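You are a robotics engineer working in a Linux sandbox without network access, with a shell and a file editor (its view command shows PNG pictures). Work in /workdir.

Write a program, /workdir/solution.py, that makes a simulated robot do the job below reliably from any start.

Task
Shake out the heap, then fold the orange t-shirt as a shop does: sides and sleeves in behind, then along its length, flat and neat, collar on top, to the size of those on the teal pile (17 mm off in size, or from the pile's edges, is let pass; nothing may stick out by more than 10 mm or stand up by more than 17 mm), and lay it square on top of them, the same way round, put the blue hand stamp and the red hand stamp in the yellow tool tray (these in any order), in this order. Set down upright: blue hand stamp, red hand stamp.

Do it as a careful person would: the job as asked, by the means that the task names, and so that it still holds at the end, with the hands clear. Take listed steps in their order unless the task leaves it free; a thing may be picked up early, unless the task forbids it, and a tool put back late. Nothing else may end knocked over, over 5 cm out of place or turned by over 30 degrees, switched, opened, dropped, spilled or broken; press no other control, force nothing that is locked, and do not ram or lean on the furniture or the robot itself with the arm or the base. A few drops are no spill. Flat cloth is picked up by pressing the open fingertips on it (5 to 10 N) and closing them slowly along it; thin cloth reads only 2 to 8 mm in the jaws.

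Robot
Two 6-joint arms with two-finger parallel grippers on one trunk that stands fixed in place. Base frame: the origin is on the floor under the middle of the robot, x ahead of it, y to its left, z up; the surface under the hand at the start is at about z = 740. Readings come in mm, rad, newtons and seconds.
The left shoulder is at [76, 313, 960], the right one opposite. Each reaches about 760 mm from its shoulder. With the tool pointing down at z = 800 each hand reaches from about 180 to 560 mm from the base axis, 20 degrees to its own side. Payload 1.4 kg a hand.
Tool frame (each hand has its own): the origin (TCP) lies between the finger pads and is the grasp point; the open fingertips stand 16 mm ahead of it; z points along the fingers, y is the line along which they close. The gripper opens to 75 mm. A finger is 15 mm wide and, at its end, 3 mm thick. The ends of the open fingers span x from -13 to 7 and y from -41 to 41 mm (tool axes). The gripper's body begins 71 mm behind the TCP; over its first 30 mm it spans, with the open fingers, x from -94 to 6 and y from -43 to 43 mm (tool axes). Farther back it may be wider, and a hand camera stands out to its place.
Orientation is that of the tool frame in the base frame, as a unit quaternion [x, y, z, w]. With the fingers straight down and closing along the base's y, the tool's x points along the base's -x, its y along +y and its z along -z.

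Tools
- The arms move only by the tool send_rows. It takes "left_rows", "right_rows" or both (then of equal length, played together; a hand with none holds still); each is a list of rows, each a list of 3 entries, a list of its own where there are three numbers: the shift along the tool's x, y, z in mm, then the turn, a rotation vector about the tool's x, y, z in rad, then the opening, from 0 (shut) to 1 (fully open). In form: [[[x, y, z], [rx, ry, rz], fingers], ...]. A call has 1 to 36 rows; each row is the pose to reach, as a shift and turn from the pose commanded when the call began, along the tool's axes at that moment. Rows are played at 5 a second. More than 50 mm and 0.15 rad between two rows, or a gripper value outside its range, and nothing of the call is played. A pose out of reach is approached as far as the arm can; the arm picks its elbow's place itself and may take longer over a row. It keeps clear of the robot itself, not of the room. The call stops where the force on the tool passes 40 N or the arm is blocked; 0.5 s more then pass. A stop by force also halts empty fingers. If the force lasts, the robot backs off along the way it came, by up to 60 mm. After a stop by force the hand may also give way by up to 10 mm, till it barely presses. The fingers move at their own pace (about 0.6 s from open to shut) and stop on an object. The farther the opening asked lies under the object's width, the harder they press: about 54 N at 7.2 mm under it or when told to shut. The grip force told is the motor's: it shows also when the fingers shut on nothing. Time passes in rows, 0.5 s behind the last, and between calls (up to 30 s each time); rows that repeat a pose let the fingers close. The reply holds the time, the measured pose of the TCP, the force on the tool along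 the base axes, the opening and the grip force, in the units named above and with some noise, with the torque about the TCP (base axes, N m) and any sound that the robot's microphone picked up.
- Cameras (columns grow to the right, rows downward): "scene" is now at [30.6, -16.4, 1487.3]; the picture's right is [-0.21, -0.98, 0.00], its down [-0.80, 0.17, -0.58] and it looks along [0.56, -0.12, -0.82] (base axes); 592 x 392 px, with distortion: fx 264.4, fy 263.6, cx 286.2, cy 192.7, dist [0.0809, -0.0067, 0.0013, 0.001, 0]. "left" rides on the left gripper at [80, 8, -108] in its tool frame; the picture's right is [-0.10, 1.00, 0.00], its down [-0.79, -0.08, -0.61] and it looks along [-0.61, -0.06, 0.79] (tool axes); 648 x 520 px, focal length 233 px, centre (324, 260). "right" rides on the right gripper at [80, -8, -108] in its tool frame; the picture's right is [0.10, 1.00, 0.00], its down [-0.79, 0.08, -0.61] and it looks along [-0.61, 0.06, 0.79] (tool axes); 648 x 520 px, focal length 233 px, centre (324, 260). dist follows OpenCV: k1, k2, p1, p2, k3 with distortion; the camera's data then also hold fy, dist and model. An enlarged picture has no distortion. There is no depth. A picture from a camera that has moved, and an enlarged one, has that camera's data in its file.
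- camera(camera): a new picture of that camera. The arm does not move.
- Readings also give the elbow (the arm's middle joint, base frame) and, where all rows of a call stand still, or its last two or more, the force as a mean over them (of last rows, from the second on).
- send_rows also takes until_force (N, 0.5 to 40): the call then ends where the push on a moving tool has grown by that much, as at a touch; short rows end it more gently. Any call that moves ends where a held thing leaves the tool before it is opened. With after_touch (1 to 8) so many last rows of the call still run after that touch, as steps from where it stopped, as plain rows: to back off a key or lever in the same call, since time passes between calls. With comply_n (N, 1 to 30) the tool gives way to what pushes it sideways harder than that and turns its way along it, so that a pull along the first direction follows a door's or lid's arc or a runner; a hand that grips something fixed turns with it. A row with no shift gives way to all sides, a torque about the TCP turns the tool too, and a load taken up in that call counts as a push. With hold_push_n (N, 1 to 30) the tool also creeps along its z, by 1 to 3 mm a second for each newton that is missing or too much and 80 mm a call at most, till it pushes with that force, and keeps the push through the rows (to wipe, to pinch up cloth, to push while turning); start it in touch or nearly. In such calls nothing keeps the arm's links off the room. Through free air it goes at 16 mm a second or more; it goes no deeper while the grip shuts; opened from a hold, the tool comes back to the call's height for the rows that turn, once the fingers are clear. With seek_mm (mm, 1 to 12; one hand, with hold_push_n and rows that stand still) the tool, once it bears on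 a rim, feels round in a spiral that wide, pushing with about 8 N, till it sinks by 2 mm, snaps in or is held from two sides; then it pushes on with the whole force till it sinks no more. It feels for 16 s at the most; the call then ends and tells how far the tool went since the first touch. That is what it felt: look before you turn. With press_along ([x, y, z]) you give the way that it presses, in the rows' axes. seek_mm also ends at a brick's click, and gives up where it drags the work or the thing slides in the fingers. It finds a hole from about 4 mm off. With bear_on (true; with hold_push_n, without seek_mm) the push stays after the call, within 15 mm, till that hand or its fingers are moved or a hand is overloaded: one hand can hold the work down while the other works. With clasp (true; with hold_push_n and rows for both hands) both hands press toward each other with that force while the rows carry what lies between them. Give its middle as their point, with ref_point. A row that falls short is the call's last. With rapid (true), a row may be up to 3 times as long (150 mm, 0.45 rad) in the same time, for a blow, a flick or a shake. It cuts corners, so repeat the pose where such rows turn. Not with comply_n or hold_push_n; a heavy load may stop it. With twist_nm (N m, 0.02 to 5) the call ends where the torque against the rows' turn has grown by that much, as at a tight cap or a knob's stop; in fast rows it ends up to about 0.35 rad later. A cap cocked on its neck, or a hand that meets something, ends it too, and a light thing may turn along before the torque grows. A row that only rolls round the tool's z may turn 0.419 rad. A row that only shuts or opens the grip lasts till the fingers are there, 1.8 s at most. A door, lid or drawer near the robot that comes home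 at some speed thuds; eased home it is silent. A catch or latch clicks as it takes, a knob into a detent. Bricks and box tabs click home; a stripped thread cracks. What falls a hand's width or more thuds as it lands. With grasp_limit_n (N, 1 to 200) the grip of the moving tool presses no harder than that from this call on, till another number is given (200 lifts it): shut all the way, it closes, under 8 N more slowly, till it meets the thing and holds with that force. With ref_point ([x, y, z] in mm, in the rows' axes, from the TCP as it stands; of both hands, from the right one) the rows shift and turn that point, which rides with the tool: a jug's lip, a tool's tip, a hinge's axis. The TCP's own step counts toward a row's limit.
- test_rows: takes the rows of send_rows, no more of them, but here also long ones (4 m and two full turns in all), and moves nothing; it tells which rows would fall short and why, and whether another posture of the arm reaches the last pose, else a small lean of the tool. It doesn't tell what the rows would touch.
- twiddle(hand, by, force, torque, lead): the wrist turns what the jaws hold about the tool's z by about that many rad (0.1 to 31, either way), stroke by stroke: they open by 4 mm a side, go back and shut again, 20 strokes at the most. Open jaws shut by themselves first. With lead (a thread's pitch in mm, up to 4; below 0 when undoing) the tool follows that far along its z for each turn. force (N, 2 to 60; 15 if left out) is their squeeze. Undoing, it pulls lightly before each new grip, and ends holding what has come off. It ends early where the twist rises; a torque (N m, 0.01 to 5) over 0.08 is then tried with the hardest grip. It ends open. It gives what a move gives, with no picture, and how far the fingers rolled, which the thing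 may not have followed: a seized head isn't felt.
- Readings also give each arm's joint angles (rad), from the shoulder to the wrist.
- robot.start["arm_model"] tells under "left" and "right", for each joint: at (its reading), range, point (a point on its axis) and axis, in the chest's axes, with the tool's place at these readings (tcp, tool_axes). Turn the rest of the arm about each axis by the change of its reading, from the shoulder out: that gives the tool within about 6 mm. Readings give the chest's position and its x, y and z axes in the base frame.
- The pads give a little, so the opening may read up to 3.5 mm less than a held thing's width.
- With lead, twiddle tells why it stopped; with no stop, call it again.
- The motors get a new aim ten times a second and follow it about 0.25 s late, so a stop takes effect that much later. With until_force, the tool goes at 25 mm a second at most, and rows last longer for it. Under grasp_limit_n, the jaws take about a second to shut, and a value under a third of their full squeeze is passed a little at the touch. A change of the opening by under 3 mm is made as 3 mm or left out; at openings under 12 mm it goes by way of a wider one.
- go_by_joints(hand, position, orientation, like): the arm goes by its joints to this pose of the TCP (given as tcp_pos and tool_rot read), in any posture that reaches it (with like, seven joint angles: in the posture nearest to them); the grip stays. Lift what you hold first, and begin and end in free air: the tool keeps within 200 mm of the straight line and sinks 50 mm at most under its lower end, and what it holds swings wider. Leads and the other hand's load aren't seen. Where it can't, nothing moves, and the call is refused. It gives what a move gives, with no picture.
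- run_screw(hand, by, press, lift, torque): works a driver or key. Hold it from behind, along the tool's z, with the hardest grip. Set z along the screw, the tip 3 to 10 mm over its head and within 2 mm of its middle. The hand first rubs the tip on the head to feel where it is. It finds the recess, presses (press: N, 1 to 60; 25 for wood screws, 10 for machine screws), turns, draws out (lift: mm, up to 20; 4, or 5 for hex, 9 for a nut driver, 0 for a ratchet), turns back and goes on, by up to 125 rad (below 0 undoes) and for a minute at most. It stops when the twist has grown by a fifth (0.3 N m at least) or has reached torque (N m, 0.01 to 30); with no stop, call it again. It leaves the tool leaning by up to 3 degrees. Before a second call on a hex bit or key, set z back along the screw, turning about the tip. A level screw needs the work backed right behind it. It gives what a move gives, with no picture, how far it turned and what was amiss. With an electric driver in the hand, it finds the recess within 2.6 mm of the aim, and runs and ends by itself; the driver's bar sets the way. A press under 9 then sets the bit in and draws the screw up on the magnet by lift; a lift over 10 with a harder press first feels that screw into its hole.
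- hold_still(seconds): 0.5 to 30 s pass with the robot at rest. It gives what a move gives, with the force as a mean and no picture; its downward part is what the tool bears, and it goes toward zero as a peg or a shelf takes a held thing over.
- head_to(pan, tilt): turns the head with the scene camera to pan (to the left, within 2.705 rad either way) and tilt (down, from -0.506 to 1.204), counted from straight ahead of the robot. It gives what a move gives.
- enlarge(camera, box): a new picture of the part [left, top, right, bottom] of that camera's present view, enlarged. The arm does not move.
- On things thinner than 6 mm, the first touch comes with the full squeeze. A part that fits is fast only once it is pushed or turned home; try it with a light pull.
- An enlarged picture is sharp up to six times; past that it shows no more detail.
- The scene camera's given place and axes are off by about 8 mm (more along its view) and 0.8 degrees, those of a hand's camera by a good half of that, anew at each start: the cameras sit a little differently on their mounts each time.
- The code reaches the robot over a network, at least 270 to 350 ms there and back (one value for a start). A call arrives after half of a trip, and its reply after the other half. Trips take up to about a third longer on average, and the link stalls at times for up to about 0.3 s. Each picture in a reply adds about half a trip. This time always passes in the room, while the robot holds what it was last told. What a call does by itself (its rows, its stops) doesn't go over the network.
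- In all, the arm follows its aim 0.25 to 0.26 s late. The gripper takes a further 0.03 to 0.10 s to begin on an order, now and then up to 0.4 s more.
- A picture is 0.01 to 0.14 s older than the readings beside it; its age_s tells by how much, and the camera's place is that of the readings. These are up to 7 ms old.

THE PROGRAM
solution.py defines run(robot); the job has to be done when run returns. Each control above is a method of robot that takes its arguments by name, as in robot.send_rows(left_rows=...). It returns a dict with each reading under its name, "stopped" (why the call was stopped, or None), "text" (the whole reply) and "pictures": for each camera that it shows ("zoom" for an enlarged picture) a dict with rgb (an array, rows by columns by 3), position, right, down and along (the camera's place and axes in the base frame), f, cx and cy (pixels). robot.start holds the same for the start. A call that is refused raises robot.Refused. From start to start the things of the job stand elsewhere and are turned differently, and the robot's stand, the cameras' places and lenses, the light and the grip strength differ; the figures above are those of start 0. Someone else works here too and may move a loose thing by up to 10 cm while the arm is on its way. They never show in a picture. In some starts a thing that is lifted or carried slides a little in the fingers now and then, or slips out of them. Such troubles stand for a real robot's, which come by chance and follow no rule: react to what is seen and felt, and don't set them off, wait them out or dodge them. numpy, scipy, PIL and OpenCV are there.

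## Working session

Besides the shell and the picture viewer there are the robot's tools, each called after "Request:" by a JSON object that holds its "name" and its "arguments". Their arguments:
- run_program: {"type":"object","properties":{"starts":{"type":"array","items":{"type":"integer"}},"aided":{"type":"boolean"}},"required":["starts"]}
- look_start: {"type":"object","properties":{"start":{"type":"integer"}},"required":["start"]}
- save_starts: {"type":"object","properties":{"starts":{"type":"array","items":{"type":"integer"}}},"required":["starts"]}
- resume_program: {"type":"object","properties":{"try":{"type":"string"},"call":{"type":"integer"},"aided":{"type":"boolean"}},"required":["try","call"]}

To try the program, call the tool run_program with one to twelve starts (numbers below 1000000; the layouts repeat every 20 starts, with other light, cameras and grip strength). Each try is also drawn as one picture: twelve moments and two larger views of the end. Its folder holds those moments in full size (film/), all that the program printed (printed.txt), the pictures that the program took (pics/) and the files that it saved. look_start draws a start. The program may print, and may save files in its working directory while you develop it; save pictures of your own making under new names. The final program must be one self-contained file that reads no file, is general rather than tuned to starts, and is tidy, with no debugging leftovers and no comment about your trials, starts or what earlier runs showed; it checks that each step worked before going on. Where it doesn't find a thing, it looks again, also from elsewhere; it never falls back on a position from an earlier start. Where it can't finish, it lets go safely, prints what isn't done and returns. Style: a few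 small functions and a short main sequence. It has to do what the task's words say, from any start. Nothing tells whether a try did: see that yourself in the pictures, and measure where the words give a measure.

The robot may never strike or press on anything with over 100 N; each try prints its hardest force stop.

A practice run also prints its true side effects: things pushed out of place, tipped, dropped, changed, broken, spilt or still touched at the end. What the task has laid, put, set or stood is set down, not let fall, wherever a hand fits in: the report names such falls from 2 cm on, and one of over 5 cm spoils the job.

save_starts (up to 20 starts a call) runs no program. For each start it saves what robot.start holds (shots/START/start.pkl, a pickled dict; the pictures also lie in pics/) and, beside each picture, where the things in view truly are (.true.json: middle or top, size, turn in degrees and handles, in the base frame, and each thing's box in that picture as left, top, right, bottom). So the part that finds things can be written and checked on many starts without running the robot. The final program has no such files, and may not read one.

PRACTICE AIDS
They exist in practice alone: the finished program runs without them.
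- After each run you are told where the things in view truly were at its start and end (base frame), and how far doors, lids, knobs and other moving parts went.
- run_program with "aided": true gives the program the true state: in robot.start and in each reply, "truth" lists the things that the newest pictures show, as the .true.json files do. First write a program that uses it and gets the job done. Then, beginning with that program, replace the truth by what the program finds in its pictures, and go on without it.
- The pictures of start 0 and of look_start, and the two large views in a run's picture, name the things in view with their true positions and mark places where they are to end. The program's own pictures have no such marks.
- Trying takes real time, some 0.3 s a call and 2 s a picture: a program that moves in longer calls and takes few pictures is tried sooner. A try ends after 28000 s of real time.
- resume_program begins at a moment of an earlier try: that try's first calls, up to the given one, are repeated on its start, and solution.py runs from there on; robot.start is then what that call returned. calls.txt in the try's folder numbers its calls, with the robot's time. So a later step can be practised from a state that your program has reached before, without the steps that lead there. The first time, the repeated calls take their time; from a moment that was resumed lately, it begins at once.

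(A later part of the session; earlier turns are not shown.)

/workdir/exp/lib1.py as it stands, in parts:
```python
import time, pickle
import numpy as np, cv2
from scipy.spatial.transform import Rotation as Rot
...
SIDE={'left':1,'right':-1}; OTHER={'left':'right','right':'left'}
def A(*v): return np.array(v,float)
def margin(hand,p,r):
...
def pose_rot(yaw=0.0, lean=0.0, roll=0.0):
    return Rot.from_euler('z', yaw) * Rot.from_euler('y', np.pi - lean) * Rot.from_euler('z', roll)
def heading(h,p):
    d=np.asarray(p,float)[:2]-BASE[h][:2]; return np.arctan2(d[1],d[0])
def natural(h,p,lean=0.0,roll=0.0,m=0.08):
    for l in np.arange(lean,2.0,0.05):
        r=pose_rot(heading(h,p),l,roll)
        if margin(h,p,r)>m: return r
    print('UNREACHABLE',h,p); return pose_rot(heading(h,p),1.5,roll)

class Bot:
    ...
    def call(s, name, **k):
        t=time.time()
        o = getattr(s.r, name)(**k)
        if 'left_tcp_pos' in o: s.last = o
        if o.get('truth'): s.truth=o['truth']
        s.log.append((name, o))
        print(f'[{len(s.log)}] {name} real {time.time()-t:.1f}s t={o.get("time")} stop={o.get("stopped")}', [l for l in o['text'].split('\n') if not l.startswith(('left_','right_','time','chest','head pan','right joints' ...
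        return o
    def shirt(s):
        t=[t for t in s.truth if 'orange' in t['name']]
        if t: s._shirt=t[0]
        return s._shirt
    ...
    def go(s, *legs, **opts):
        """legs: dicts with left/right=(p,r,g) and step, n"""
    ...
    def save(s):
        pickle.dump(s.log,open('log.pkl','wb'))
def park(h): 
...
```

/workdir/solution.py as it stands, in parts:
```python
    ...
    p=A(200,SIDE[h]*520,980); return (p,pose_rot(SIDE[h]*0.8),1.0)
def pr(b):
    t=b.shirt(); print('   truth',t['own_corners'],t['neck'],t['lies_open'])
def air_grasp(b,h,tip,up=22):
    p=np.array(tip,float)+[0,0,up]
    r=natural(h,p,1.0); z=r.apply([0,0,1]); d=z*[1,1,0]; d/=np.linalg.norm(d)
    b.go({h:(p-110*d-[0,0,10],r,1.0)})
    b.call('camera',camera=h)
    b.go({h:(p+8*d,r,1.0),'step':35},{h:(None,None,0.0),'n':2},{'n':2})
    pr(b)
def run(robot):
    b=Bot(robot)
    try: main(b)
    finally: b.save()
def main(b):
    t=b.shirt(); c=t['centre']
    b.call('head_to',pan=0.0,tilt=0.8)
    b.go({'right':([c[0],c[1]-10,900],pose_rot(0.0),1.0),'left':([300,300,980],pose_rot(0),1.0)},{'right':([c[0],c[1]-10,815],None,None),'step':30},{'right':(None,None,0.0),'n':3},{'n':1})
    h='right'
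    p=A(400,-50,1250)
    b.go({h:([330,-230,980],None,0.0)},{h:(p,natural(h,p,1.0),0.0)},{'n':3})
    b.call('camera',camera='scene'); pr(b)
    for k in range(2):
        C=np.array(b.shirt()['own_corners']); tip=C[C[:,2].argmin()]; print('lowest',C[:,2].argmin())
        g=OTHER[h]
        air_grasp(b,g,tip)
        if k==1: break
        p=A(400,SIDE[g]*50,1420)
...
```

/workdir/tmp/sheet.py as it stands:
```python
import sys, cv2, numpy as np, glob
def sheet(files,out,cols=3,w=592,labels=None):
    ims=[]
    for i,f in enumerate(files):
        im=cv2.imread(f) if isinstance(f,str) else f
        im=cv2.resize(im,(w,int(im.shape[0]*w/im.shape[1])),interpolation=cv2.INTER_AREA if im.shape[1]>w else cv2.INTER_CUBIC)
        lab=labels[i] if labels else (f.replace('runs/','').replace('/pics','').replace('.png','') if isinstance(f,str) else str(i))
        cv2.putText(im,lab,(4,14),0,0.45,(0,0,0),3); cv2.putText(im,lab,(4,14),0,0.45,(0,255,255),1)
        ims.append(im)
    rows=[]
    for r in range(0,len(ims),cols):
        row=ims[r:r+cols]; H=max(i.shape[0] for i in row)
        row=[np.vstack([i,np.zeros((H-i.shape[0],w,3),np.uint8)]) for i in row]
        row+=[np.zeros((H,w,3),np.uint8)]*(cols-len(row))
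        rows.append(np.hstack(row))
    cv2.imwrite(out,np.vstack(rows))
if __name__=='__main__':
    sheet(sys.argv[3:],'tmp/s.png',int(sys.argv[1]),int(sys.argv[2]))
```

View /workdir/tmp/s.png

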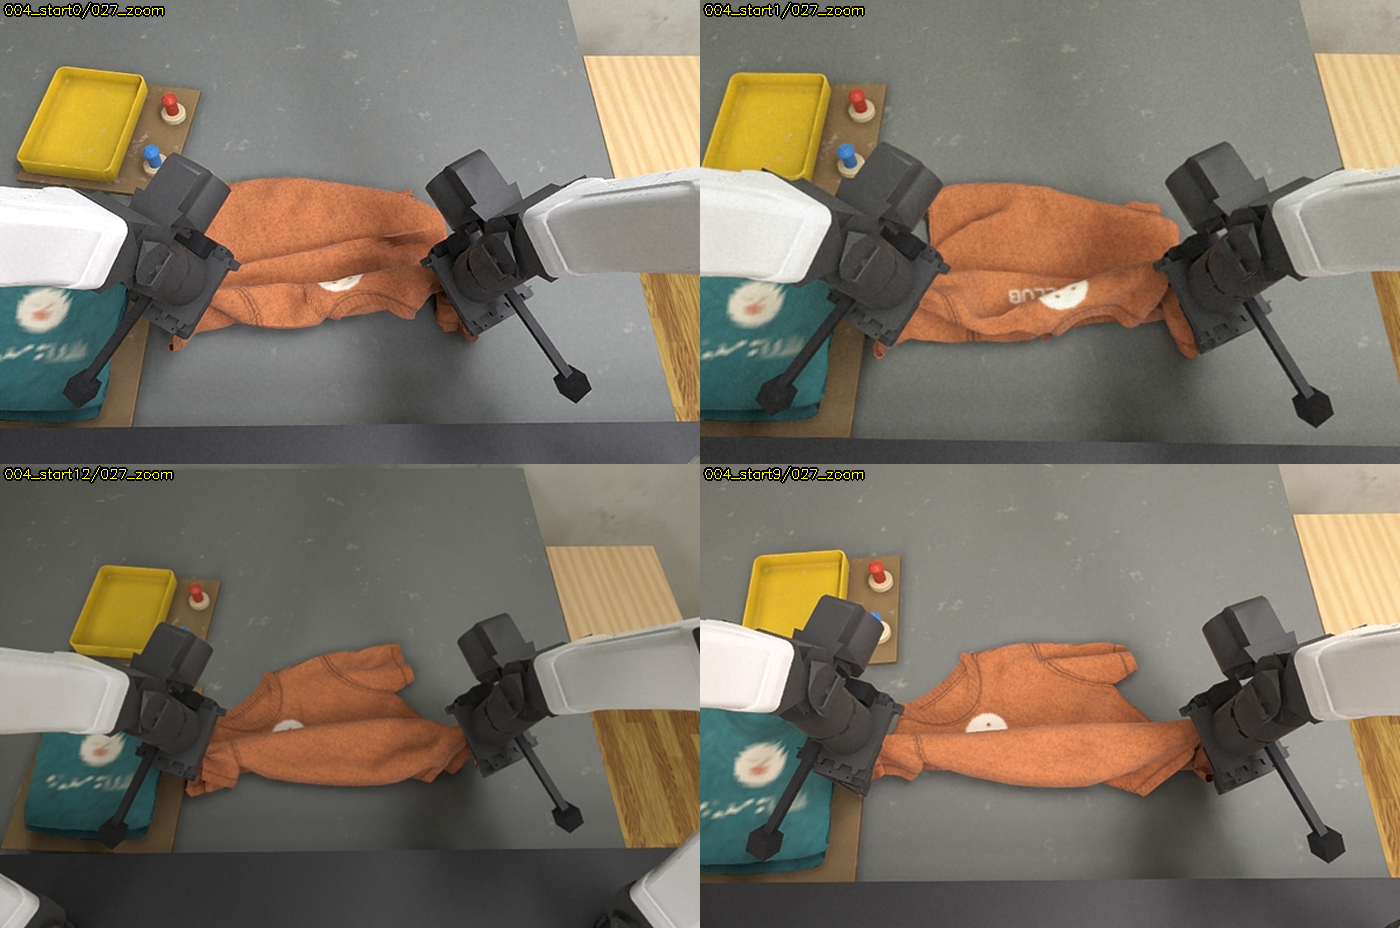

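View /workdir/runs/004_start0/film.png

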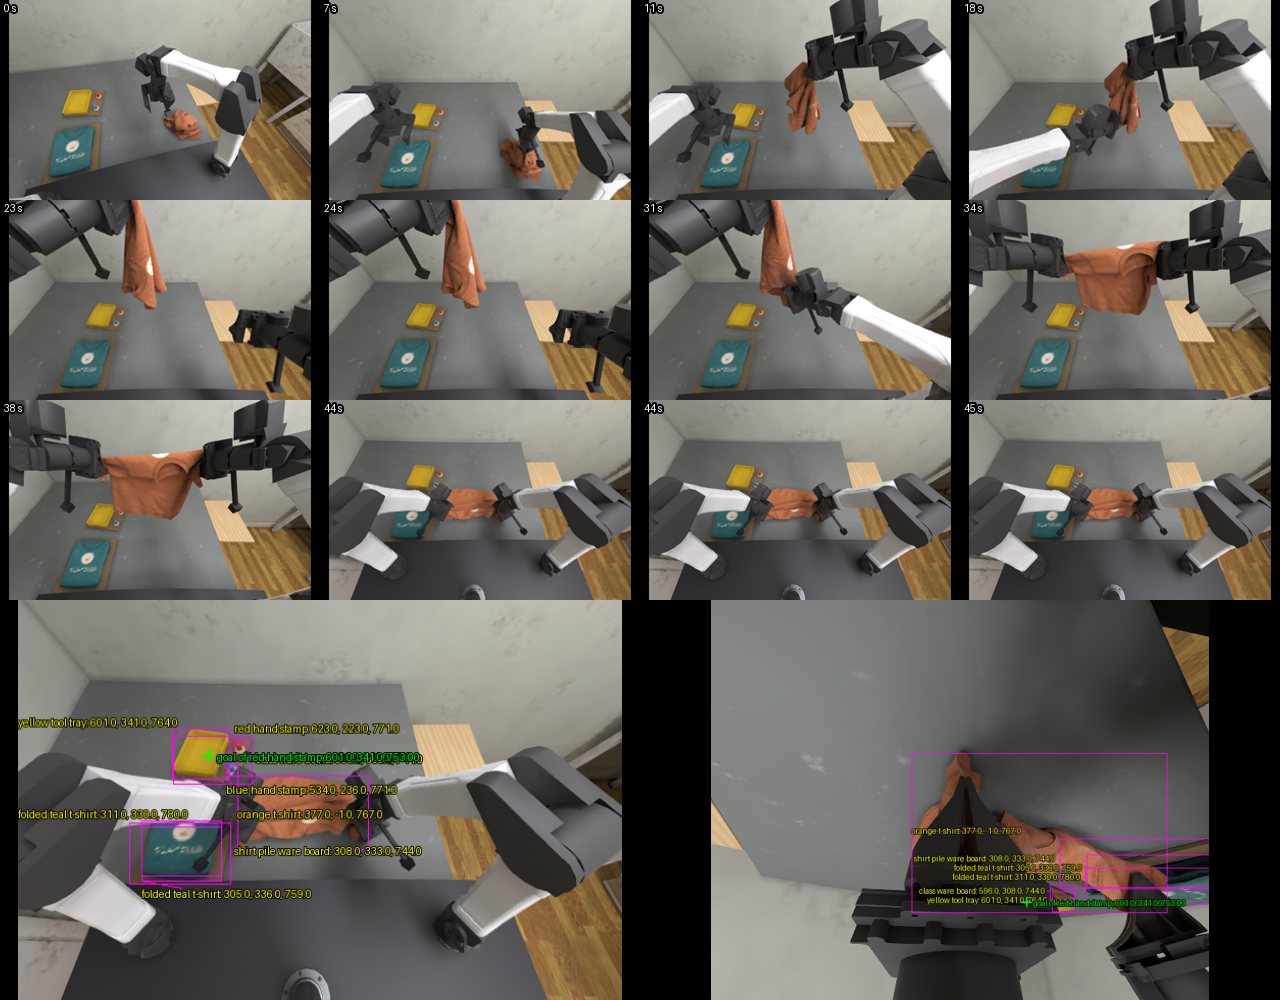

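```bash
cd /workdir; python3 - <<'E'
import pickle
d={}
for i in range(20):
    s=pickle.load(open(f'shots/{i}/start.pkl','rb')); d[tuple(s['head pan, tilt'])]=i
s=open('exp/lib1.py').read()
s=s.replace("import time, pickle\n","import time, pickle, builtins\n_f=[]\ndef print(*a):\n    _f.append(' '.join(str(x) for x in a))\nIDS="+repr(d)+"\n")
s=s.replace("pickle.dump(s.log,open('log.pkl','wb'))","pickle.dump(s.log,open('log.pkl','wb')); open('log.txt','w').write('\\n'.join(_f)+'\\n')")
s+='''
def pr(b):
    t=b.shirt(); print('   truth',t['own_corners'],t['neck'],t['lies_open'],t['top_z'])
def run(robot):
    b=Bot(robot); b.id=IDS.get(tuple(robot.start['head pan, tilt']),-1)
    try: main(b)
    finally: b.save()
def air_grasp(b,h,tip,up=22):
    p=np.array(tip,float)+[0,0,up]
    r=natural(h,p,1.0); z=r.apply([0,0,1]); d=z*[1,1,0]; d/=np.linalg.norm(d)
    b.go({h:(p-110*d-[0,0,10],r,1.0)},{h:(p+8*d,r,1.0),'step':35},{h:(None,None,0.0),'n':2},{'n':1})
    pr(b)
def both(x,w,z,lean=1.0,y=0,g=None):
    return {h:([x,y+SIDE[h]*w/2,z],natural(h,[x,y+SIDE[h]*w/2,z],lean),g) for h in SIDE}
def aside(h): 
    p=A(300,SIDE[h]*400,980); return (p,natural(h,p,0.3),1.0)
def look(b):
    o=b.call('enlarge',camera='scene',box=[170,95,450,285]); pr(b); return o
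def down_rot(h,p,close_dir,lean=0.0):
    """tool down, closing along close_dir (angle), leaning outward as far as reach needs"""
    hd=heading(h,p); yaw=close_dir-np.pi/2; yaw=hd+(yaw-hd+np.pi/2)%np.pi-np.pi/2
    for l in np.arange(lean,1.2,0.05):
        r=pose_rot(yaw,l)
        if margin(h,p,r)>0.05: return r
    print('UNREACH',h,p); return r
'''
open('exp/lib2.py','w').write(s)
E
cat exp/lib2.py > solution.py; cat >> solution.py <<'E'
VAR={0:(40,6,0),1:(40,6,1),2:(25,6,0),3:(25,6,1),4:(60,6,0),5:(60,6,1),6:(40,2,0),7:(40,2,1),8:(40,12,0),10:(40,12,1),11:(25,12,0),13:(25,12,1)}
def main(b):
    t=b.shirt(); c=t['centre']; op,depth,perp=VAR[b.id]
    b.call('head_to',pan=0.0,tilt=1.05)
    h='right'; p=A(400,-50,1250)
    b.go({'right':([c[0],c[1]-10,900],pose_rot(0.0),1.0),'left':([300,300,980],pose_rot(0),1.0)},{'right':([c[0],c[1]-10,815],None,None),'step':30},{'right':(None,None,0.0),'n':3},{'n':1},{h:([330,-230,980],None,0.0)},{h:(p,natural(h,p,1.0),0.0)},{'n':3})
    for k in range(2):
        C=np.array(b.shirt()['own_corners']); i=2+C[2:,2].argmin(); tip=C[i]; print('lowest',i)
        g=OTHER[h]
        air_grasp(b,g,tip)
        if k==1: break
        p=A(400,SIDE[g]*50,1300)
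        q=b.cmd[h][0]; 
        b.go({h:(None,None,1.0),'n':2},{h:(q+[-80,SIDE[h]*100,0],None,None),'step':45},{h:([280,SIDE[h]*300,1050],natural(h,[280,SIDE[h]*300,1050],1.0),None),g:(p,natural(g,p,1.4),0.0)},{'n':4})
        h=g; pr(b)
    L=np.linalg.norm(b.cmd['left'][0]-b.cmd['right'][0])+30; print('L',L)
    b.go(both(500,L,1100,y=-60),{'n':2},both(520,L,1000,y=-60),both(270,L,770,0.1,y=-60),{'left':(None,None,0.6),'right':(None,None,0.6),'n':3},both(270,L,880,0.1,y=-60),{h:aside(h) for h in SIDE})
    look(b)
    C=np.array(b.shirt()['own_corners'])[:2]; C=C[np.argsort(-C[:,1])]
    e=(C[0]-C[1])*[1,1,0]; W=np.linalg.norm(e); e/=W; n=np.cross(e,[0,0,1]); n*=np.sign(n@(np.array(b.shirt()['centre'])-C[0]))
    P={'left':C[0]-e*22+n*22,'right':C[1]+e*22+n*22}
    ang=np.arctan2(e[1],e[0])+perp*np.pi/2
    for h in P: P[h][2]=756
    R={h:down_rot(h,P[h],ang) for h in P}
    b.go({h:(P[h]+[0,0,70],R[h],op/75) for h in P},{**{h:(P[h]+[0,0,12],None,None) for h in P},'step':30},{'n':2})
    b.go({**{h:(P[h]-[0,0,depth],None,None) for h in P},'step':8},{'n':3})
    for h in P: b.call('camera',camera=h)
    b.go({**{h:(None,None,0.0) for h in P},'n':6},{'n':2})
    b.go({**{h:(P[h]+[0,0,60],None,None) for h in P},'step':25}); pr(b)
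    for h in P: b.call('camera',camera=h)
    W=np.linalg.norm(P['left']-P['right']); print('W',W)
    b.go(both(430,W,1230,y=-60),{'n':3}); pr(b)
    b.call('camera',camera='scene')
    b.go(both(580,W,1150,y=-60),both(560,W,1050,y=-60),both(330,W,800,0.1,y=-60),both(250,W,765,0.0,y=-60),{'left':(None,None,0.5),'right':(None,None,0.5),'n':3},both(240,W,860,0.0,y=-60),{h:aside(h) for h in SIDE})
    look(b)
E
```

```text
(no output)
```

Request:
{"name": "run_program", "arguments": {"starts": [0,1,2,3,4,5,6,7,8,10,11,13], "aided": true}}

```text
start 0: the program ran to its end; ended at 69 s after 19 calls; force stops 0; side effects: none; picture: runs/005_start0/film.png
truly, at the start (base frame, mm): orange t-shirt middle [316.0, -252.0, 772.0], its own corners (two of the hem, then the upper outer ends) [[320.0, -331.0, 741.0], [311.0, -259.0, 741.0], [414.0, -203.0, 741.0], [239.0, -307.0, 741.0]], the middle of its top edge [338.0, -168.0, 745.0], 20% lying open; blue hand stamp middle [534.0, 236.0, 771.0], turned -99.0 degrees; tray top [601.0, 341.0, 753.0], turned -99.0 degrees; red hand stamp middle [623.0, 223.0, 771.0], turned -99.0 degrees; folded teal t-shirt middle [311.0, 330.0, 780.0], turned -91.0 degrees; folded teal t-shirt middle [305.0, 336.0, 759.0], turned -93.0 degrees; shirt pile ware board middle [308.0, 333.0, 744.0], turned -92.0 degrees
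truly, at the end (base frame, mm): orange t-shirt middle [423.0, -79.0, 748.0], its own corners (two of the hem, then the upper outer ends) [[296.0, -188.0, 765.0], [284.0, 46.0, 756.0], [552.0, 137.0, 748.0], [550.0, -205.0, 774.0]], the middle of its top edge [532.0, -80.0, 742.0], 71% lying open; blue hand stamp middle [534.0, 236.0, 771.0], turned -99.0 degrees; tray top [601.0, 341.0, 753.0], turned -99.0 degrees; red hand stamp middle [623.0, 223.0, 771.0], turned -99.0 degrees; folded teal t-shirt middle [311.0, 330.0, 780.0], turned -91.0 degrees; folded teal t-shirt middle [305.0, 336.0, 759.0], turned -93.0 degrees; shirt pile ware board middle [308.0, 333.0, 744.0], turned -92.0 degrees; yellow tool tray middle [601.0, 341.0, 764.0], turned -99.0 degrees; class ware board middle [596.0, 308.0, 744.0], turned -99.0 degrees

start 1: the program ran to its end; ended at 52 s after 19 calls; force stops 0; side effects: te shirt is still touched; picture: runs/005_start1/film.png
truly, at the start (base frame, mm): orange t-shirt middle [316.0, -252.0, 772.0], its own corners (two of the hem, then the upper outer ends) [[320.0, -331.0, 741.0], [311.0, -259.0, 741.0], [414.0, -203.0, 741.0], [239.0, -307.0, 741.0]], the middle of its top edge [338.0, -168.0, 745.0], 20% lying open; blue hand stamp middle [525.0, 250.0, 771.0], turned -90.0 degrees; tray top [575.0, 363.0, 753.0], turned -90.0 degrees; red hand stamp middle [615.0, 250.0, 771.0], turned -90.0 degrees; folded teal t-shirt middle [318.0, 314.0, 780.0], turned -88.0 degrees; folded teal t-shirt middle [311.0, 320.0, 759.0], turned -91.0 degrees; shirt pile ware board middle [315.0, 317.0, 744.0], turned -89.0 degrees; yellow tool tray middle [575.0, 363.0, 764.0], turned -90.0 degrees; class ware board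 middle [575.0, 330.0, 744.0], turned -90.0 degrees
truly, at the end (base frame, mm): orange t-shirt middle [529.0, 97.0, 759.0], its own corners (two of the hem, then the upper outer ends) [[546.0, 193.0, 742.0], [497.0, 193.0, 742.0], [356.0, 39.0, 741.0], [543.0, 114.0, 741.0]], the middle of its top edge [529.0, 102.0, 769.0], 23% lying open; blue hand stamp middle [525.0, 250.0, 771.0], turned -90.0 degrees; tray top [575.0, 363.0, 753.0], turned -90.0 degrees; folded teal t-shirt middle [314.0, 314.0, 780.0], turned -89.0 degrees; shirt pile ware board middle [311.0, 317.0, 744.0], turned -90.0 degrees; folded teal t-shirt middle [308.0, 320.0, 759.0], turned -92.0 degrees; class ware board middle [575.0, 330.0, 744.0], turned -90.0 degrees; yellow tool tray middle [575.0, 363.0, 764.0], turned -90.0 degrees

start 2: the program ran to its end; ended at 71 s after 19 calls; force stops 0; side effects: none; picture: runs/005_start2/film.png
truly, at the start (base frame, mm): orange t-shirt middle [316.0, -252.0, 772.0], its own corners (two of the hem, then the upper outer ends) [[320.0, -331.0, 741.0], [311.0, -259.0, 741.0], [414.0, -203.0, 741.0], [239.0, -307.0, 741.0]], the middle of its top edge [338.0, -168.0, 745.0], 20% lying open; blue hand stamp middle [523.0, 226.0, 771.0], turned -94.0 degrees; tray top [580.0, 336.0, 753.0], turned -94.0 degrees; red hand stamp middle [613.0, 220.0, 771.0], turned -94.0 degrees; folded teal t-shirt middle [322.0, 345.0, 780.0], turned -95.0 degrees; folded teal t-shirt middle [317.0, 351.0, 759.0], turned -97.0 degrees; shirt pile ware board middle [320.0, 348.0, 744.0], turned -96.0 degrees; yellow tool tray middle [580.0, 336.0, 764.0], turned -94.0 degrees
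truly, at the end (base frame, mm): orange t-shirt middle [406.0, -77.0, 750.0], its own corners (two of the hem, then the upper outer ends) [[344.0, -141.0, 764.0], [269.0, 41.0, 761.0], [517.0, 88.0, 759.0], [510.0, -180.0, 761.0]], the middle of its top edge [570.0, -85.0, 742.0], 62% lying open; blue hand stamp middle [523.0, 226.0, 771.0], turned -94.0 degrees; tray top [580.0, 336.0, 753.0], turned -94.0 degrees; red hand stamp middle [613.0, 220.0, 771.0], turned -94.0 degrees; folded teal t-shirt middle [322.0, 345.0, 780.0], turned -95.0 degrees; folded teal t-shirt middle [317.0, 351.0, 759.0], turned -97.0 degrees; shirt pile ware board middle [320.0, 348.0, 744.0], turned -96.0 degrees; yellow tool tray middle [580.0, 336.0, 764.0], turned -94.0 degrees; class ware board middle [578.0, 303.0, 744.0], turned -94.0 degrees

start 3: the program ran to its end; ended at 66 s after 19 calls; force stops 0; side effects: none; picture: runs/005_start3/film.png
truly, at the start (base frame, mm): orange t-shirt middle [316.0, -252.0, 772.0], its own corners (two of the hem, then the upper outer ends) [[320.0, -331.0, 741.0], [311.0, -259.0, 741.0], [414.0, -203.0, 741.0], [239.0, -307.0, 741.0]], the middle of its top edge [338.0, -168.0, 745.0], 20% lying open; blue hand stamp middle [531.0, 246.0, 771.0], turned -89.0 degrees; tray top [580.0, 360.0, 753.0], turned -89.0 degrees; red hand stamp middle [621.0, 247.0, 771.0], turned -89.0 degrees; folded teal t-shirt middle [325.0, 346.0, 780.0], turned -94.0 degrees; folded teal t-shirt middle [320.0, 352.0, 759.0], turned -97.0 degrees; shirt pile ware board middle [323.0, 349.0, 744.0], turned -95.0 degrees; class ware board middle [580.0, 327.0, 744.0], turned -89.0 degrees; yellow tool tray middle [580.0, 360.0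, 764.0], turned -89.0 degrees
truly, at the end (base frame, mm): orange t-shirt middle [357.0, -203.0, 766.0], its own corners (two of the hem, then the upper outer ends) [[317.0, -304.0, 742.0], [457.0, -180.0, 742.0], [377.0, -59.0, 771.0], [270.0, -263.0, 743.0]], the middle of its top edge [309.0, -189.0, 761.0], 26% lying open; blue hand stamp middle [531.0, 246.0, 771.0], turned -89.0 degrees; tray top [580.0, 360.0, 753.0], turned -89.0 degrees; red hand stamp middle [621.0, 247.0, 771.0], turned -89.0 degrees; folded teal t-shirt middle [325.0, 346.0, 780.0], turned -94.0 degrees; folded teal t-shirt middle [320.0, 352.0, 759.0], turned -97.0 degrees; shirt pile ware board middle [323.0, 349.0, 744.0], turned -95.0 degrees

start 4: the program ran to its end; ended at 78 s after 19 calls; force stops 0; side effects: te shirt is still touched; picture: runs/005_start4/film.png
truly, at the start (base frame, mm): orange t-shirt middle [316.0, -252.0, 772.0], its own corners (two of the hem, then the upper outer ends) [[320.0, -331.0, 741.0], [311.0, -259.0, 741.0], [414.0, -203.0, 741.0], [239.0, -307.0, 741.0]], the middle of its top edge [338.0, -168.0, 745.0], 20% lying open; blue hand stamp middle [533.0, 258.0, 771.0], turned -105.0 degrees; tray top [610.0, 355.0, 753.0], turned -105.0 degrees; red hand stamp middle [620.0, 235.0, 771.0], turned -105.0 degrees; folded teal t-shirt middle [316.0, 239.0, 780.0], turned -86.0 degrees; folded teal t-shirt middle [310.0, 244.0, 759.0], turned -89.0 degrees; shirt pile ware board middle [313.0, 242.0, 744.0], turned -87.0 degrees
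truly, at the end (base frame, mm): orange t-shirt middle [352.0, -107.0, 758.0], its own corners (two of the hem, then the upper outer ends) [[321.0, -149.0, 767.0], [324.0, 18.0, 764.0], [515.0, 27.0, 743.0], [374.0, -208.0, 741.0]], the middle of its top edge [468.0, -209.0, 742.0], 39% lying open; red hand stamp middle [620.0, 235.0, 771.0], turned -105.0 degrees; shirt pile ware board middle [313.0, 242.0, 744.0], turned -87.0 degrees; folded teal t-shirt middle [311.0, 257.0, 759.0], turned -91.0 degrees; folded teal t-shirt middle [319.0, 263.0, 780.0], turned -89.0 degrees; class ware board middle [602.0, 323.0, 744.0], turned -105.0 degrees; yellow tool tray middle [610.0, 355.0, 764.0], turned -105.0 degrees

start 5: the program ran to its end; ended at 68 s after 19 calls; force stops 0; side effects: te shirt is still touched; picture: runs/005_start5/film.png
truly, at the start (base frame, mm): orange t-shirt middle [316.0, -252.0, 772.0], its own corners (two of the hem, then the upper outer ends) [[320.0, -331.0, 741.0], [311.0, -259.0, 741.0], [414.0, -203.0, 741.0], [239.0, -307.0, 741.0]], the middle of its top edge [338.0, -168.0, 745.0], 20% lying open; blue hand stamp middle [529.0, 245.0, 771.0], turned -100.0 degrees; tray top [599.0, 347.0, 753.0], turned -100.0 degrees; red hand stamp middle [618.0, 229.0, 771.0], turned -100.0 degrees; folded teal t-shirt middle [337.0, 397.0, 780.0], turned -89.0 degrees; folded teal t-shirt middle [331.0, 402.0, 759.0], turned -91.0 degrees; shirt pile ware board middle [335.0, 400.0, 744.0], turned -90.0 degrees; yellow tool tray middle [599.0, 347.0, 764.0], turned -100.0 degrees
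truly, at the end (base frame, mm): orange t-shirt middle [347.0, -93.0, 773.0], its own corners (two of the hem, then the upper outer ends) [[311.0, -171.0, 772.0], [298.0, 39.0, 774.0], [452.0, -112.0, 743.0], [309.0, -98.0, 741.0]], the middle of its top edge [319.0, -94.0, 741.0], 17% lying open; red hand stamp middle [618.0, 229.0, 771.0], turned -100.0 degrees; folded teal t-shirt middle [337.0, 397.0, 780.0], turned -89.0 degrees; folded teal t-shirt middle [331.0, 402.0, 759.0], turned -91.0 degrees; shirt pile ware board middle [335.0, 400.0, 744.0], turned -90.0 degrees; class ware board middle [593.0, 314.0, 744.0], turned -100.0 degrees; yellow tool tray middle [599.0, 347.0, 764.0], turned -100.0 degrees

start 6: the program ran to its end; ended at 72 s after 19 calls; force stops 0; side effects: none; picture: runs/005_start6/film.png
truly, at the start (base frame, mm): orange t-shirt middle [316.0, -252.0, 772.0], its own corners (two of the hem, then the upper outer ends) [[320.0, -331.0, 741.0], [311.0, -259.0, 741.0], [414.0, -203.0, 741.0], [239.0, -307.0, 741.0]], the middle of its top edge [338.0, -168.0, 745.0], 20% lying open; blue hand stamp middle [531.0, 224.0, 771.0], turned -95.0 degrees; tray top [590.0, 333.0, 753.0], turned -95.0 degrees; red hand stamp middle [621.0, 217.0, 771.0], turned -95.0 degrees; folded teal t-shirt middle [323.0, 333.0, 780.0], turned -83.0 degrees; folded teal t-shirt middle [316.0, 338.0, 759.0], turned -86.0 degrees; shirt pile ware board middle [320.0, 336.0, 744.0], turned -84.0 degrees
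truly, at the end (base frame, mm): orange t-shirt middle [438.0, -205.0, 759.0], its own corners (two of the hem, then the upper outer ends) [[260.0, -205.0, 764.0], [526.0, -228.0, 807.0], [443.0, -53.0, 744.0], [558.0, -285.0, 745.0]], the middle of its top edge [353.0, -224.0, 742.0], 28% lying open; blue hand stamp middle [531.0, 224.0, 771.0], turned -95.0 degrees; tray top [590.0, 333.0, 753.0], turned -95.0 degrees; red hand stamp middle [621.0, 217.0, 771.0], turned -95.0 degrees; folded teal t-shirt middle [323.0, 333.0, 780.0], turned -83.0 degrees; folded teal t-shirt middle [316.0, 338.0, 759.0], turned -86.0 degrees; shirt pile ware board middle [320.0, 336.0, 744.0], turned -84.0 degrees; yellow tool tray middle [590.0, 333.0, 764.0], turned -95.0 degrees; class ware board middle [588.0, 300.0, 744.0], turned -95.0 degrees

start 7: the program ran to its end; ended at 85 s after 19 calls; force stops 0; side effects: none; picture: runs/005_start7/film.png
truly, at the start (base frame, mm): orange t-shirt middle [316.0, -252.0, 772.0], its own corners (two of the hem, then the upper outer ends) [[320.0, -331.0, 741.0], [311.0, -259.0, 741.0], [414.0, -203.0, 741.0], [239.0, -307.0, 741.0]], the middle of its top edge [338.0, -168.0, 745.0], 20% lying open; blue hand stamp middle [531.0, 243.0, 771.0], turned -94.0 degrees; tray top [589.0, 352.0, 753.0], turned -94.0 degrees; red hand stamp middle [621.0, 237.0, 771.0], turned -94.0 degrees; folded teal t-shirt middle [321.0, 343.0, 780.0], turned -88.0 degrees; folded teal t-shirt middle [315.0, 348.0, 759.0], turned -91.0 degrees; shirt pile ware board middle [318.0, 346.0, 744.0], turned -89.0 degrees; class ware board middle [586.0, 320.0, 744.0], turned -94.0 degrees; yellow tool tray middle [589.0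, 352.0, 764.0], turned -94.0 degrees
truly, at the end (base frame, mm): orange t-shirt middle [429.0, -54.0, 749.0], its own corners (two of the hem, then the upper outer ends) [[256.0, -205.0, 752.0], [280.0, 81.0, 753.0], [504.0, 91.0, 744.0], [542.0, -211.0, 744.0]], the middle of its top edge [629.0, -40.0, 744.0], 67% lying open; blue hand stamp middle [531.0, 243.0, 771.0], turned -94.0 degrees; tray top [589.0, 352.0, 753.0], turned -94.0 degrees; red hand stamp middle [621.0, 237.0, 771.0], turned -94.0 degrees; folded teal t-shirt middle [321.0, 343.0, 780.0], turned -88.0 degrees; folded teal t-shirt middle [315.0, 348.0, 759.0], turned -91.0 degrees; shirt pile ware board middle [318.0, 346.0, 744.0], turned -89.0 degrees; yellow tool tray middle [589.0, 352.0, 764.0], turned -94.0 degrees; class ware board middle [586.0, 320.0, 744.0], turned -94.0 degrees

start 8: the program ran to its end; ended at 58 s after 19 calls; force stops 0; side effects: none; picture: runs/005_start8/film.png
truly, at the start (base frame, mm): orange t-shirt middle [316.0, -252.0, 772.0], its own corners (two of the hem, then the upper outer ends) [[320.0, -331.0, 741.0], [311.0, -259.0, 741.0], [414.0, -203.0, 741.0], [239.0, -307.0, 741.0]], the middle of its top edge [338.0, -168.0, 745.0], 20% lying open; blue hand stamp middle [525.0, 250.0, 771.0], turned -90.0 degrees; tray top [575.0, 363.0, 753.0], turned -90.0 degrees; red hand stamp middle [615.0, 250.0, 771.0], turned -90.0 degrees; folded teal t-shirt middle [321.0, 344.0, 780.0], turned -88.0 degrees; folded teal t-shirt middle [315.0, 350.0, 759.0], turned -91.0 degrees; shirt pile ware board middle [318.0, 347.0, 744.0], turned -89.0 degrees; yellow tool tray middle [575.0, 363.0, 764.0], turned -90.0 degrees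; class ware board middle [575.0, 330.0, 744.0], turned -90.0 degrees
truly, at the end (base frame, mm): orange t-shirt middle [363.0, -59.0, 759.0], its own corners (two of the hem, then the upper outer ends) [[537.0, -104.0, 744.0], [447.0, 30.0, 745.0], [308.0, 112.0, 741.0], [279.0, -205.0, 741.0]], the middle of its top edge [303.0, -81.0, 747.0], 37% lying open; blue hand stamp middle [525.0, 250.0, 771.0], turned -90.0 degrees; tray top [575.0, 363.0, 753.0], turned -90.0 degrees; red hand stamp middle [615.0, 250.0, 771.0], turned -90.0 degrees; folded teal t-shirt middle [321.0, 344.0, 780.0], turned -88.0 degrees; folded teal t-shirt middle [315.0, 350.0, 759.0], turned -91.0 degrees; shirt pile ware board middle [318.0, 347.0, 744.0], turned -89.0 degrees; class ware board middle [575.0, 330.0, 744.0], turned -90.0 degrees; yellow tool tray middle [575.0, 363.0, 764.0], turned -90.0 degrees

start 10: the program ran to its end; ended at 89 s after 19 calls; force stops 0; side effects: none; picture: runs/005_start10/film.png
truly, at the start (base frame, mm): orange t-shirt middle [316.0, -252.0, 772.0], its own corners (two of the hem, then the upper outer ends) [[320.0, -331.0, 741.0], [311.0, -259.0, 741.0], [414.0, -203.0, 741.0], [239.0, -307.0, 741.0]], the middle of its top edge [338.0, -168.0, 745.0], 20% lying open; blue hand stamp middle [528.0, 260.0, 771.0], turned -112.0 degrees; tray top [617.0, 345.0, 753.0], turned -112.0 degrees; red hand stamp middle [611.0, 226.0, 771.0], turned -112.0 degrees; folded teal t-shirt middle [330.0, 329.0, 780.0], turned -90.0 degrees; folded teal t-shirt middle [323.0, 334.0, 759.0], turned -92.0 degrees; shirt pile ware board middle [327.0, 332.0, 744.0], turned -91.0 degrees
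truly, at the end (base frame, mm): orange t-shirt middle [409.0, -83.0, 747.0], its own corners (two of the hem, then the upper outer ends) [[255.0, -214.0, 751.0], [242.0, 62.0, 753.0], [469.0, 118.0, 741.0], [511.0, -302.0, 747.0]], the middle of its top edge [603.0, -89.0, 746.0], 74% lying open; blue hand stamp middle [528.0, 260.0, 771.0], turned -112.0 degrees; tray top [617.0, 345.0, 753.0], turned -112.0 degrees; red hand stamp middle [611.0, 226.0, 771.0], turned -112.0 degrees; folded teal t-shirt middle [330.0, 329.0, 780.0], turned -90.0 degrees; folded teal t-shirt middle [323.0, 334.0, 759.0], turned -92.0 degrees; shirt pile ware board middle [327.0, 332.0, 744.0], turned -91.0 degrees; yellow tool tray middle [617.0, 345.0, 764.0], turned -112.0 degrees; class ware board middle [604.0, 315.0, 744.0], turned -112.0 degrees

start 11: the program ran to its end; ended at 83 s after 19 calls; force stops 0; side effects: none; picture: runs/005_start11/film.png
truly, at the start (base frame, mm): orange t-shirt middle [316.0, -252.0, 772.0], its own corners (two of the hem, then the upper outer ends) [[320.0, -331.0, 741.0], [311.0, -259.0, 741.0], [414.0, -203.0, 741.0], [239.0, -307.0, 741.0]], the middle of its top edge [338.0, -168.0, 745.0], 20% lying open; blue hand stamp middle [532.0, 234.0, 771.0], turned -89.0 degrees; tray top [580.0, 348.0, 753.0], turned -89.0 degrees; red hand stamp middle [622.0, 236.0, 771.0], turned -89.0 degrees; folded teal t-shirt middle [311.0, 311.0, 780.0], turned -87.0 degrees; folded teal t-shirt middle [304.0, 316.0, 759.0], turned -90.0 degrees; shirt pile ware board middle [308.0, 314.0, 744.0], turned -88.0 degrees; yellow tool tray middle [580.0, 348.0, 764.0], turned -89.0 degrees
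truly, at the end (base frame, mm): orange t-shirt middle [432.0, -58.0, 749.0], its own corners (two of the hem, then the upper outer ends) [[293.0, -184.0, 757.0], [289.0, 61.0, 774.0], [560.0, 63.0, 768.0], [558.0, -190.0, 768.0]], the middle of its top edge [513.0, -44.0, 742.0], 66% lying open; blue hand stamp middle [532.0, 234.0, 771.0], turned -89.0 degrees; tray top [580.0, 348.0, 753.0], turned -89.0 degrees; red hand stamp middle [622.0, 236.0, 771.0], turned -89.0 degrees; folded teal t-shirt middle [311.0, 311.0, 780.0], turned -87.0 degrees; folded teal t-shirt middle [304.0, 316.0, 759.0], turned -90.0 degrees; shirt pile ware board middle [308.0, 314.0, 744.0], turned -88.0 degrees; yellow tool tray middle [580.0, 348.0, 764.0], turned -89.0 degrees; class ware board middle [581.0, 315.0, 744.0], turned -89.0 degrees

start 13: the program ran to its end; ended at 73 s after 19 calls; force stops 0; side effects: none; picture: runs/005_start13/film.png
truly, at the start (base frame, mm): orange t-shirt middle [316.0, -252.0, 772.0], its own corners (two of the hem, then the upper outer ends) [[320.0, -331.0, 741.0], [311.0, -259.0, 741.0], [414.0, -203.0, 741.0], [239.0, -307.0, 741.0]], the middle of its top edge [338.0, -168.0, 745.0], 20% lying open; blue hand stamp middle [525.0, 250.0, 771.0], turned -90.0 degrees; tray top [575.0, 363.0, 753.0], turned -90.0 degrees; red hand stamp middle [615.0, 250.0, 771.0], turned -90.0 degrees; folded teal t-shirt middle [322.0, 321.0, 780.0], turned -80.0 degrees; folded teal t-shirt middle [315.0, 325.0, 759.0], turned -83.0 degrees; shirt pile ware board middle [319.0, 323.0, 744.0], turned -82.0 degrees; yellow tool tray middle [575.0, 363.0, 764.0], turned -90.0 degrees
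truly, at the end (base frame, mm): orange t-shirt middle [466.0, -220.0, 757.0], its own corners (two of the hem, then the upper outer ends) [[285.0, -193.0, 749.0], [327.0, -166.0, 753.0], [628.0, -163.0, 744.0], [567.0, -320.0, 741.0]], the middle of its top edge [559.0, -174.0, 744.0], 32% lying open; blue hand stamp middle [525.0, 250.0, 771.0], turned -90.0 degrees; tray top [575.0, 363.0, 753.0], turned -90.0 degrees; red hand stamp middle [615.0, 250.0, 771.0], turned -90.0 degrees; folded teal t-shirt middle [322.0, 321.0, 780.0], turned -80.0 degrees; folded teal t-shirt middle [315.0, 325.0, 759.0], turned -83.0 degrees; class ware board middle [575.0, 330.0, 744.0], turned -90.0 degrees; shirt pile ware board middle [319.0, 323.0, 744.0], turned -82.0 degrees; yellow tool tray middle [575.0, 363.0, 764.0], turned -90.0 degrees
```

```bash
cd /workdir; f=""; for i in 0 1 2 3 4 5 6 7 8 10 11 13; do f="$f $(ls runs/005_start$i/pics/*zoom.png)"; done; python3 tmp/sheet.py 4 480 $f; cat runs/005_start10/log.txt; for i in 0 1 2 3 4 5 6 7 8 10 11 13; do python3 -c "
import re
print($i, sum(float(x) for x in re.findall(r'real ([\d.]+)s',open('runs/005_start$i/log.txt').read())))"; done; stat -c '%y %n' runs/005_*/log.txt
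```

```text
[1] head_to real 0.8s t=1.2 stop=None 
[2] send_rows real 106.3s t=14.0 stop=None 
    left cmd [300. 300. 980.] err [ 0.  -0.5  0.7] [-0.2 -0.3 -0.3] F [-1.2, 0.4, -0.86] gap 75.1 0.1
    right cmd [ 400.  -50. 1250.] err [-1.1 -2.8 -5.4] [-0.3  1.5 -0.6] F [0.13, 0.08, 0.02] gap 5.4 5.3
lowest 2
[3] send_rows real 93.0s t=24.1 stop=None 
    left cmd [389.7 -22.6 971. ] err [-4.2  0.9 -2.7] [-0.1  0.6  0.1] F [-0.95, 0.86, -0.02] gap 3.2 41.0
   truth [[504.0, -13.0, 1122.0], [418.0, 24.0, 1083.0], [380.0, -29.0, 945.0], [479.0, -52.0, 1007.0]] [377.0, -76.0, 1000.0] 0.12 1276.0
[4] send_rows real 53.9s t=28.7 stop=None 
    left cmd [ 400.   50. 1300.] err [-5.7 -4.3 -3. ] [ 0.1  0.5 -0.9] F [-1.02, 0.26, -0.98] gap 3.2 41.0
    right cmd [ 280. -300. 1050.] err [-3.2  1.7  0.4] [-0.3  0.4  0.1] F [0.11, 0.84, 1.28] gap 75.1 0.1
   truth [[474.0, 61.0, 936.0], [354.0, 91.0, 1078.0], [393.0, 29.0, 1281.0], [385.0, -6.0, 942.0]] [380.0, 60.0, 1133.0] 0.12 1354.0
lowest 3
[5] send_rows real 50.9s t=34.9 stop=None 
    right cmd [ 3.909e+02 -6.000e-01  9.640e+02] err [-1.8 -1.7 -2. ] [ 0.1  0.4 -0.2] F [-0.37, -0.66, 0.06] gap 2.7 53.0
   truth [[475.0, 66.0, 937.0], [366.0, 103.0, 1078.0], [394.0, 29.0, 1281.0], [394.0, 7.0, 937.0]] [385.0, 66.0, 1134.0] 0.1 1354.0
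L 369.91459756503946
[6] send_rows real 108.0s t=47.8 stop=None 
    left cmd [300. 400. 980.] err [-0.7  2.1 -1.6] [ 0.5 -0.1  0.4] F [-0.5, -1.1, -1.0] gap 75.1 0.0
    right cmd [ 300. -400.  980.] err [ 1.  -0.3 -1.2] [-0.5 -0.3  0.1] F [-0.4, 0.1, -1.0] gap 75.1 0.0
[7] enlarge real 1.3s t=None stop=None ['2.09 times; it has an f, cx and cy of its own']
   truth [[564.0, -169.0, 742.0], [546.0, 103.0, 742.0], [267.0, 125.0, 741.0], [275.0, -247.0, 741.0]] [336.0, -90.0, 742.0] 0.64 804.0
[8] send_rows real 6.1s t=52.9 stop=None 
    left cmd [525.5  79.6 768. ] err [0.2 2.3 5.5] [ 0.4 -0.1  0.8] F [-1.64, 1.03, 0.45] gap 38.9 0.0
    right cmd [ 540.6 -148.5  768. ] err [ 2.3 -1.2 10.4] [ 0.2 -0.5 -0.7] F [-0.69, -0.43, 0.9] gap 38.9 0.0
[9] send_rows real 10.1s t=54.9 stop=None 
    left cmd [525.5  79.6 744. ] err [ 3.4  0.1 14.9] [ 0.1 -0.9  0.6] F [-0.31, 1.18, 5.6] gap 38.9 0.0
    right cmd [ 540.6 -148.5  744. ] err [ 3.7 -0.8 13.1] [ 0.2 -0.8 -0.7] F [-0.04, -0.25, 3.19] gap 38.9 0.1
[10] camera real 4.5s t=None stop=None 
[11] camera real 3.8s t=None stop=None 
[12] send_rows real 61.5s t=64.1 stop=None 
    left cmd [525.5  79.6 744. ] err [ 3.9 -0.5 14.3] [-0.2 -1.2  0.7] F [1.97, -0.8, 4.79] gap 3.8 48.9
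    right cmd [ 540.6 -148.5  744. ] err [ 4.1 -0.9 12.7] [ 0.1 -0.9 -0.7] F [2.28, 1.06, 4.37] gap 7.0 7.2
[13] send_rows real 12.4s t=66.1 stop=None 
    left cmd [525.5  79.6 816. ] err [ -1.1   2.8 -12.9] [0.8 0.7 0.6] F [2.5, -1.7, -1.5] gap 3.8 48.8
    right cmd [ 540.6 -148.5  816. ] err [ -2.5  -3.7 -11.7] [-0.4  0.9 -0.5] F [-0.1, -1.0, -0.8] gap 4.3 53.1
   truth [[553.0, -169.0, 782.0], [520.0, 101.0, 788.0], [269.0, 126.0, 741.0], [278.0, -250.0, 741.0]] [336.0, -88.0, 742.0] 0.6 810.0
[14] camera real 2.4s t=None stop=None 
[15] camera real 3.1s t=None stop=None 
W 228.59493759055763
[16] send_rows real 26.8s t=70.9 stop=None 
    left cmd [ 430.    54.3 1230. ] err [ 2.6 -6.6 -8.1] [ 0.5  0.7 -1.5] F [-0.46, 0.22, -2.11] gap 3.8 48.4
    right cmd [ 430.  -174.3 1230. ] err [ 2.7  2.3 -4.3] [-0.4  0.9  1.4] F [0.43, 0.1, -0.01] gap 4.1 53.4
   truth [[446.0, -185.0, 1192.0], [426.0, 42.0, 1208.0], [446.0, 85.0, 905.0], [539.0, -138.0, 931.0]] [436.0, -119.0, 861.0] 0.13 1253.0
[17] camera real 2.4s t=None stop=None 
[18] send_rows real 76.3s t=88.6 stop=None 
    left cmd [300. 400. 980.] err [-0.4 -0.2 -0.1] [0.7 0.2 0. ] F [0.9, 0.1, -1.0] gap 74.8 0.0
    right cmd [ 300. -400.  980.] err [-1.3 -0.8 -1.1] [-0.6 -0.3  0.5] F [-0.9, -0.2, -1.2] gap 75.1 0.1
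[19] enlarge real 1.1s t=None stop=None ['2.09 times; it has an f, cx and cy of its own']
   truth [[255.0, -214.0, 751.0], [242.0, 62.0, 753.0], [469.0, 118.0, 741.0], [511.0, -302.0, 747.0]] [603.0, -89.0, 746.0] 0.74 775.0
0 503.8
1 389.0
2 486.9
3 417.9
4 615.9
5 591.7
6 490.7
7 613.4
8 413.3
10 624.7
11 572.4
13 467.8
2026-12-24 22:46:51.302895454 +0000 runs/005_start0/log.txt
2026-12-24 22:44:55.394648562 +0000 runs/005_start1/log.txt
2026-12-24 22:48:08.125780005 +0000 runs/005_start10/log.txt
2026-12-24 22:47:11.752965875 +0000 runs/005_start11/log.txt
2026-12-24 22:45:27.442990382 +0000 runs/005_start13/log.txt
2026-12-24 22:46:39.183855386 +0000 runs/005_start2/log.txt
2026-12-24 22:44:37.945283522 +0000 runs/005_start3/log.txt
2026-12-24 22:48:47.313871039 +0000 runs/005_start4/log.txt
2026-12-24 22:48:17.049777043 +0000 runs/005_start5/log.txt
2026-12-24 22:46:47.191310299 +0000 runs/005_start6/log.txt
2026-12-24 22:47:52.566110122 +0000 runs/005_start7/log.txt
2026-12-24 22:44:34.957685820 +0000 runs/005_start8/log.txt
```

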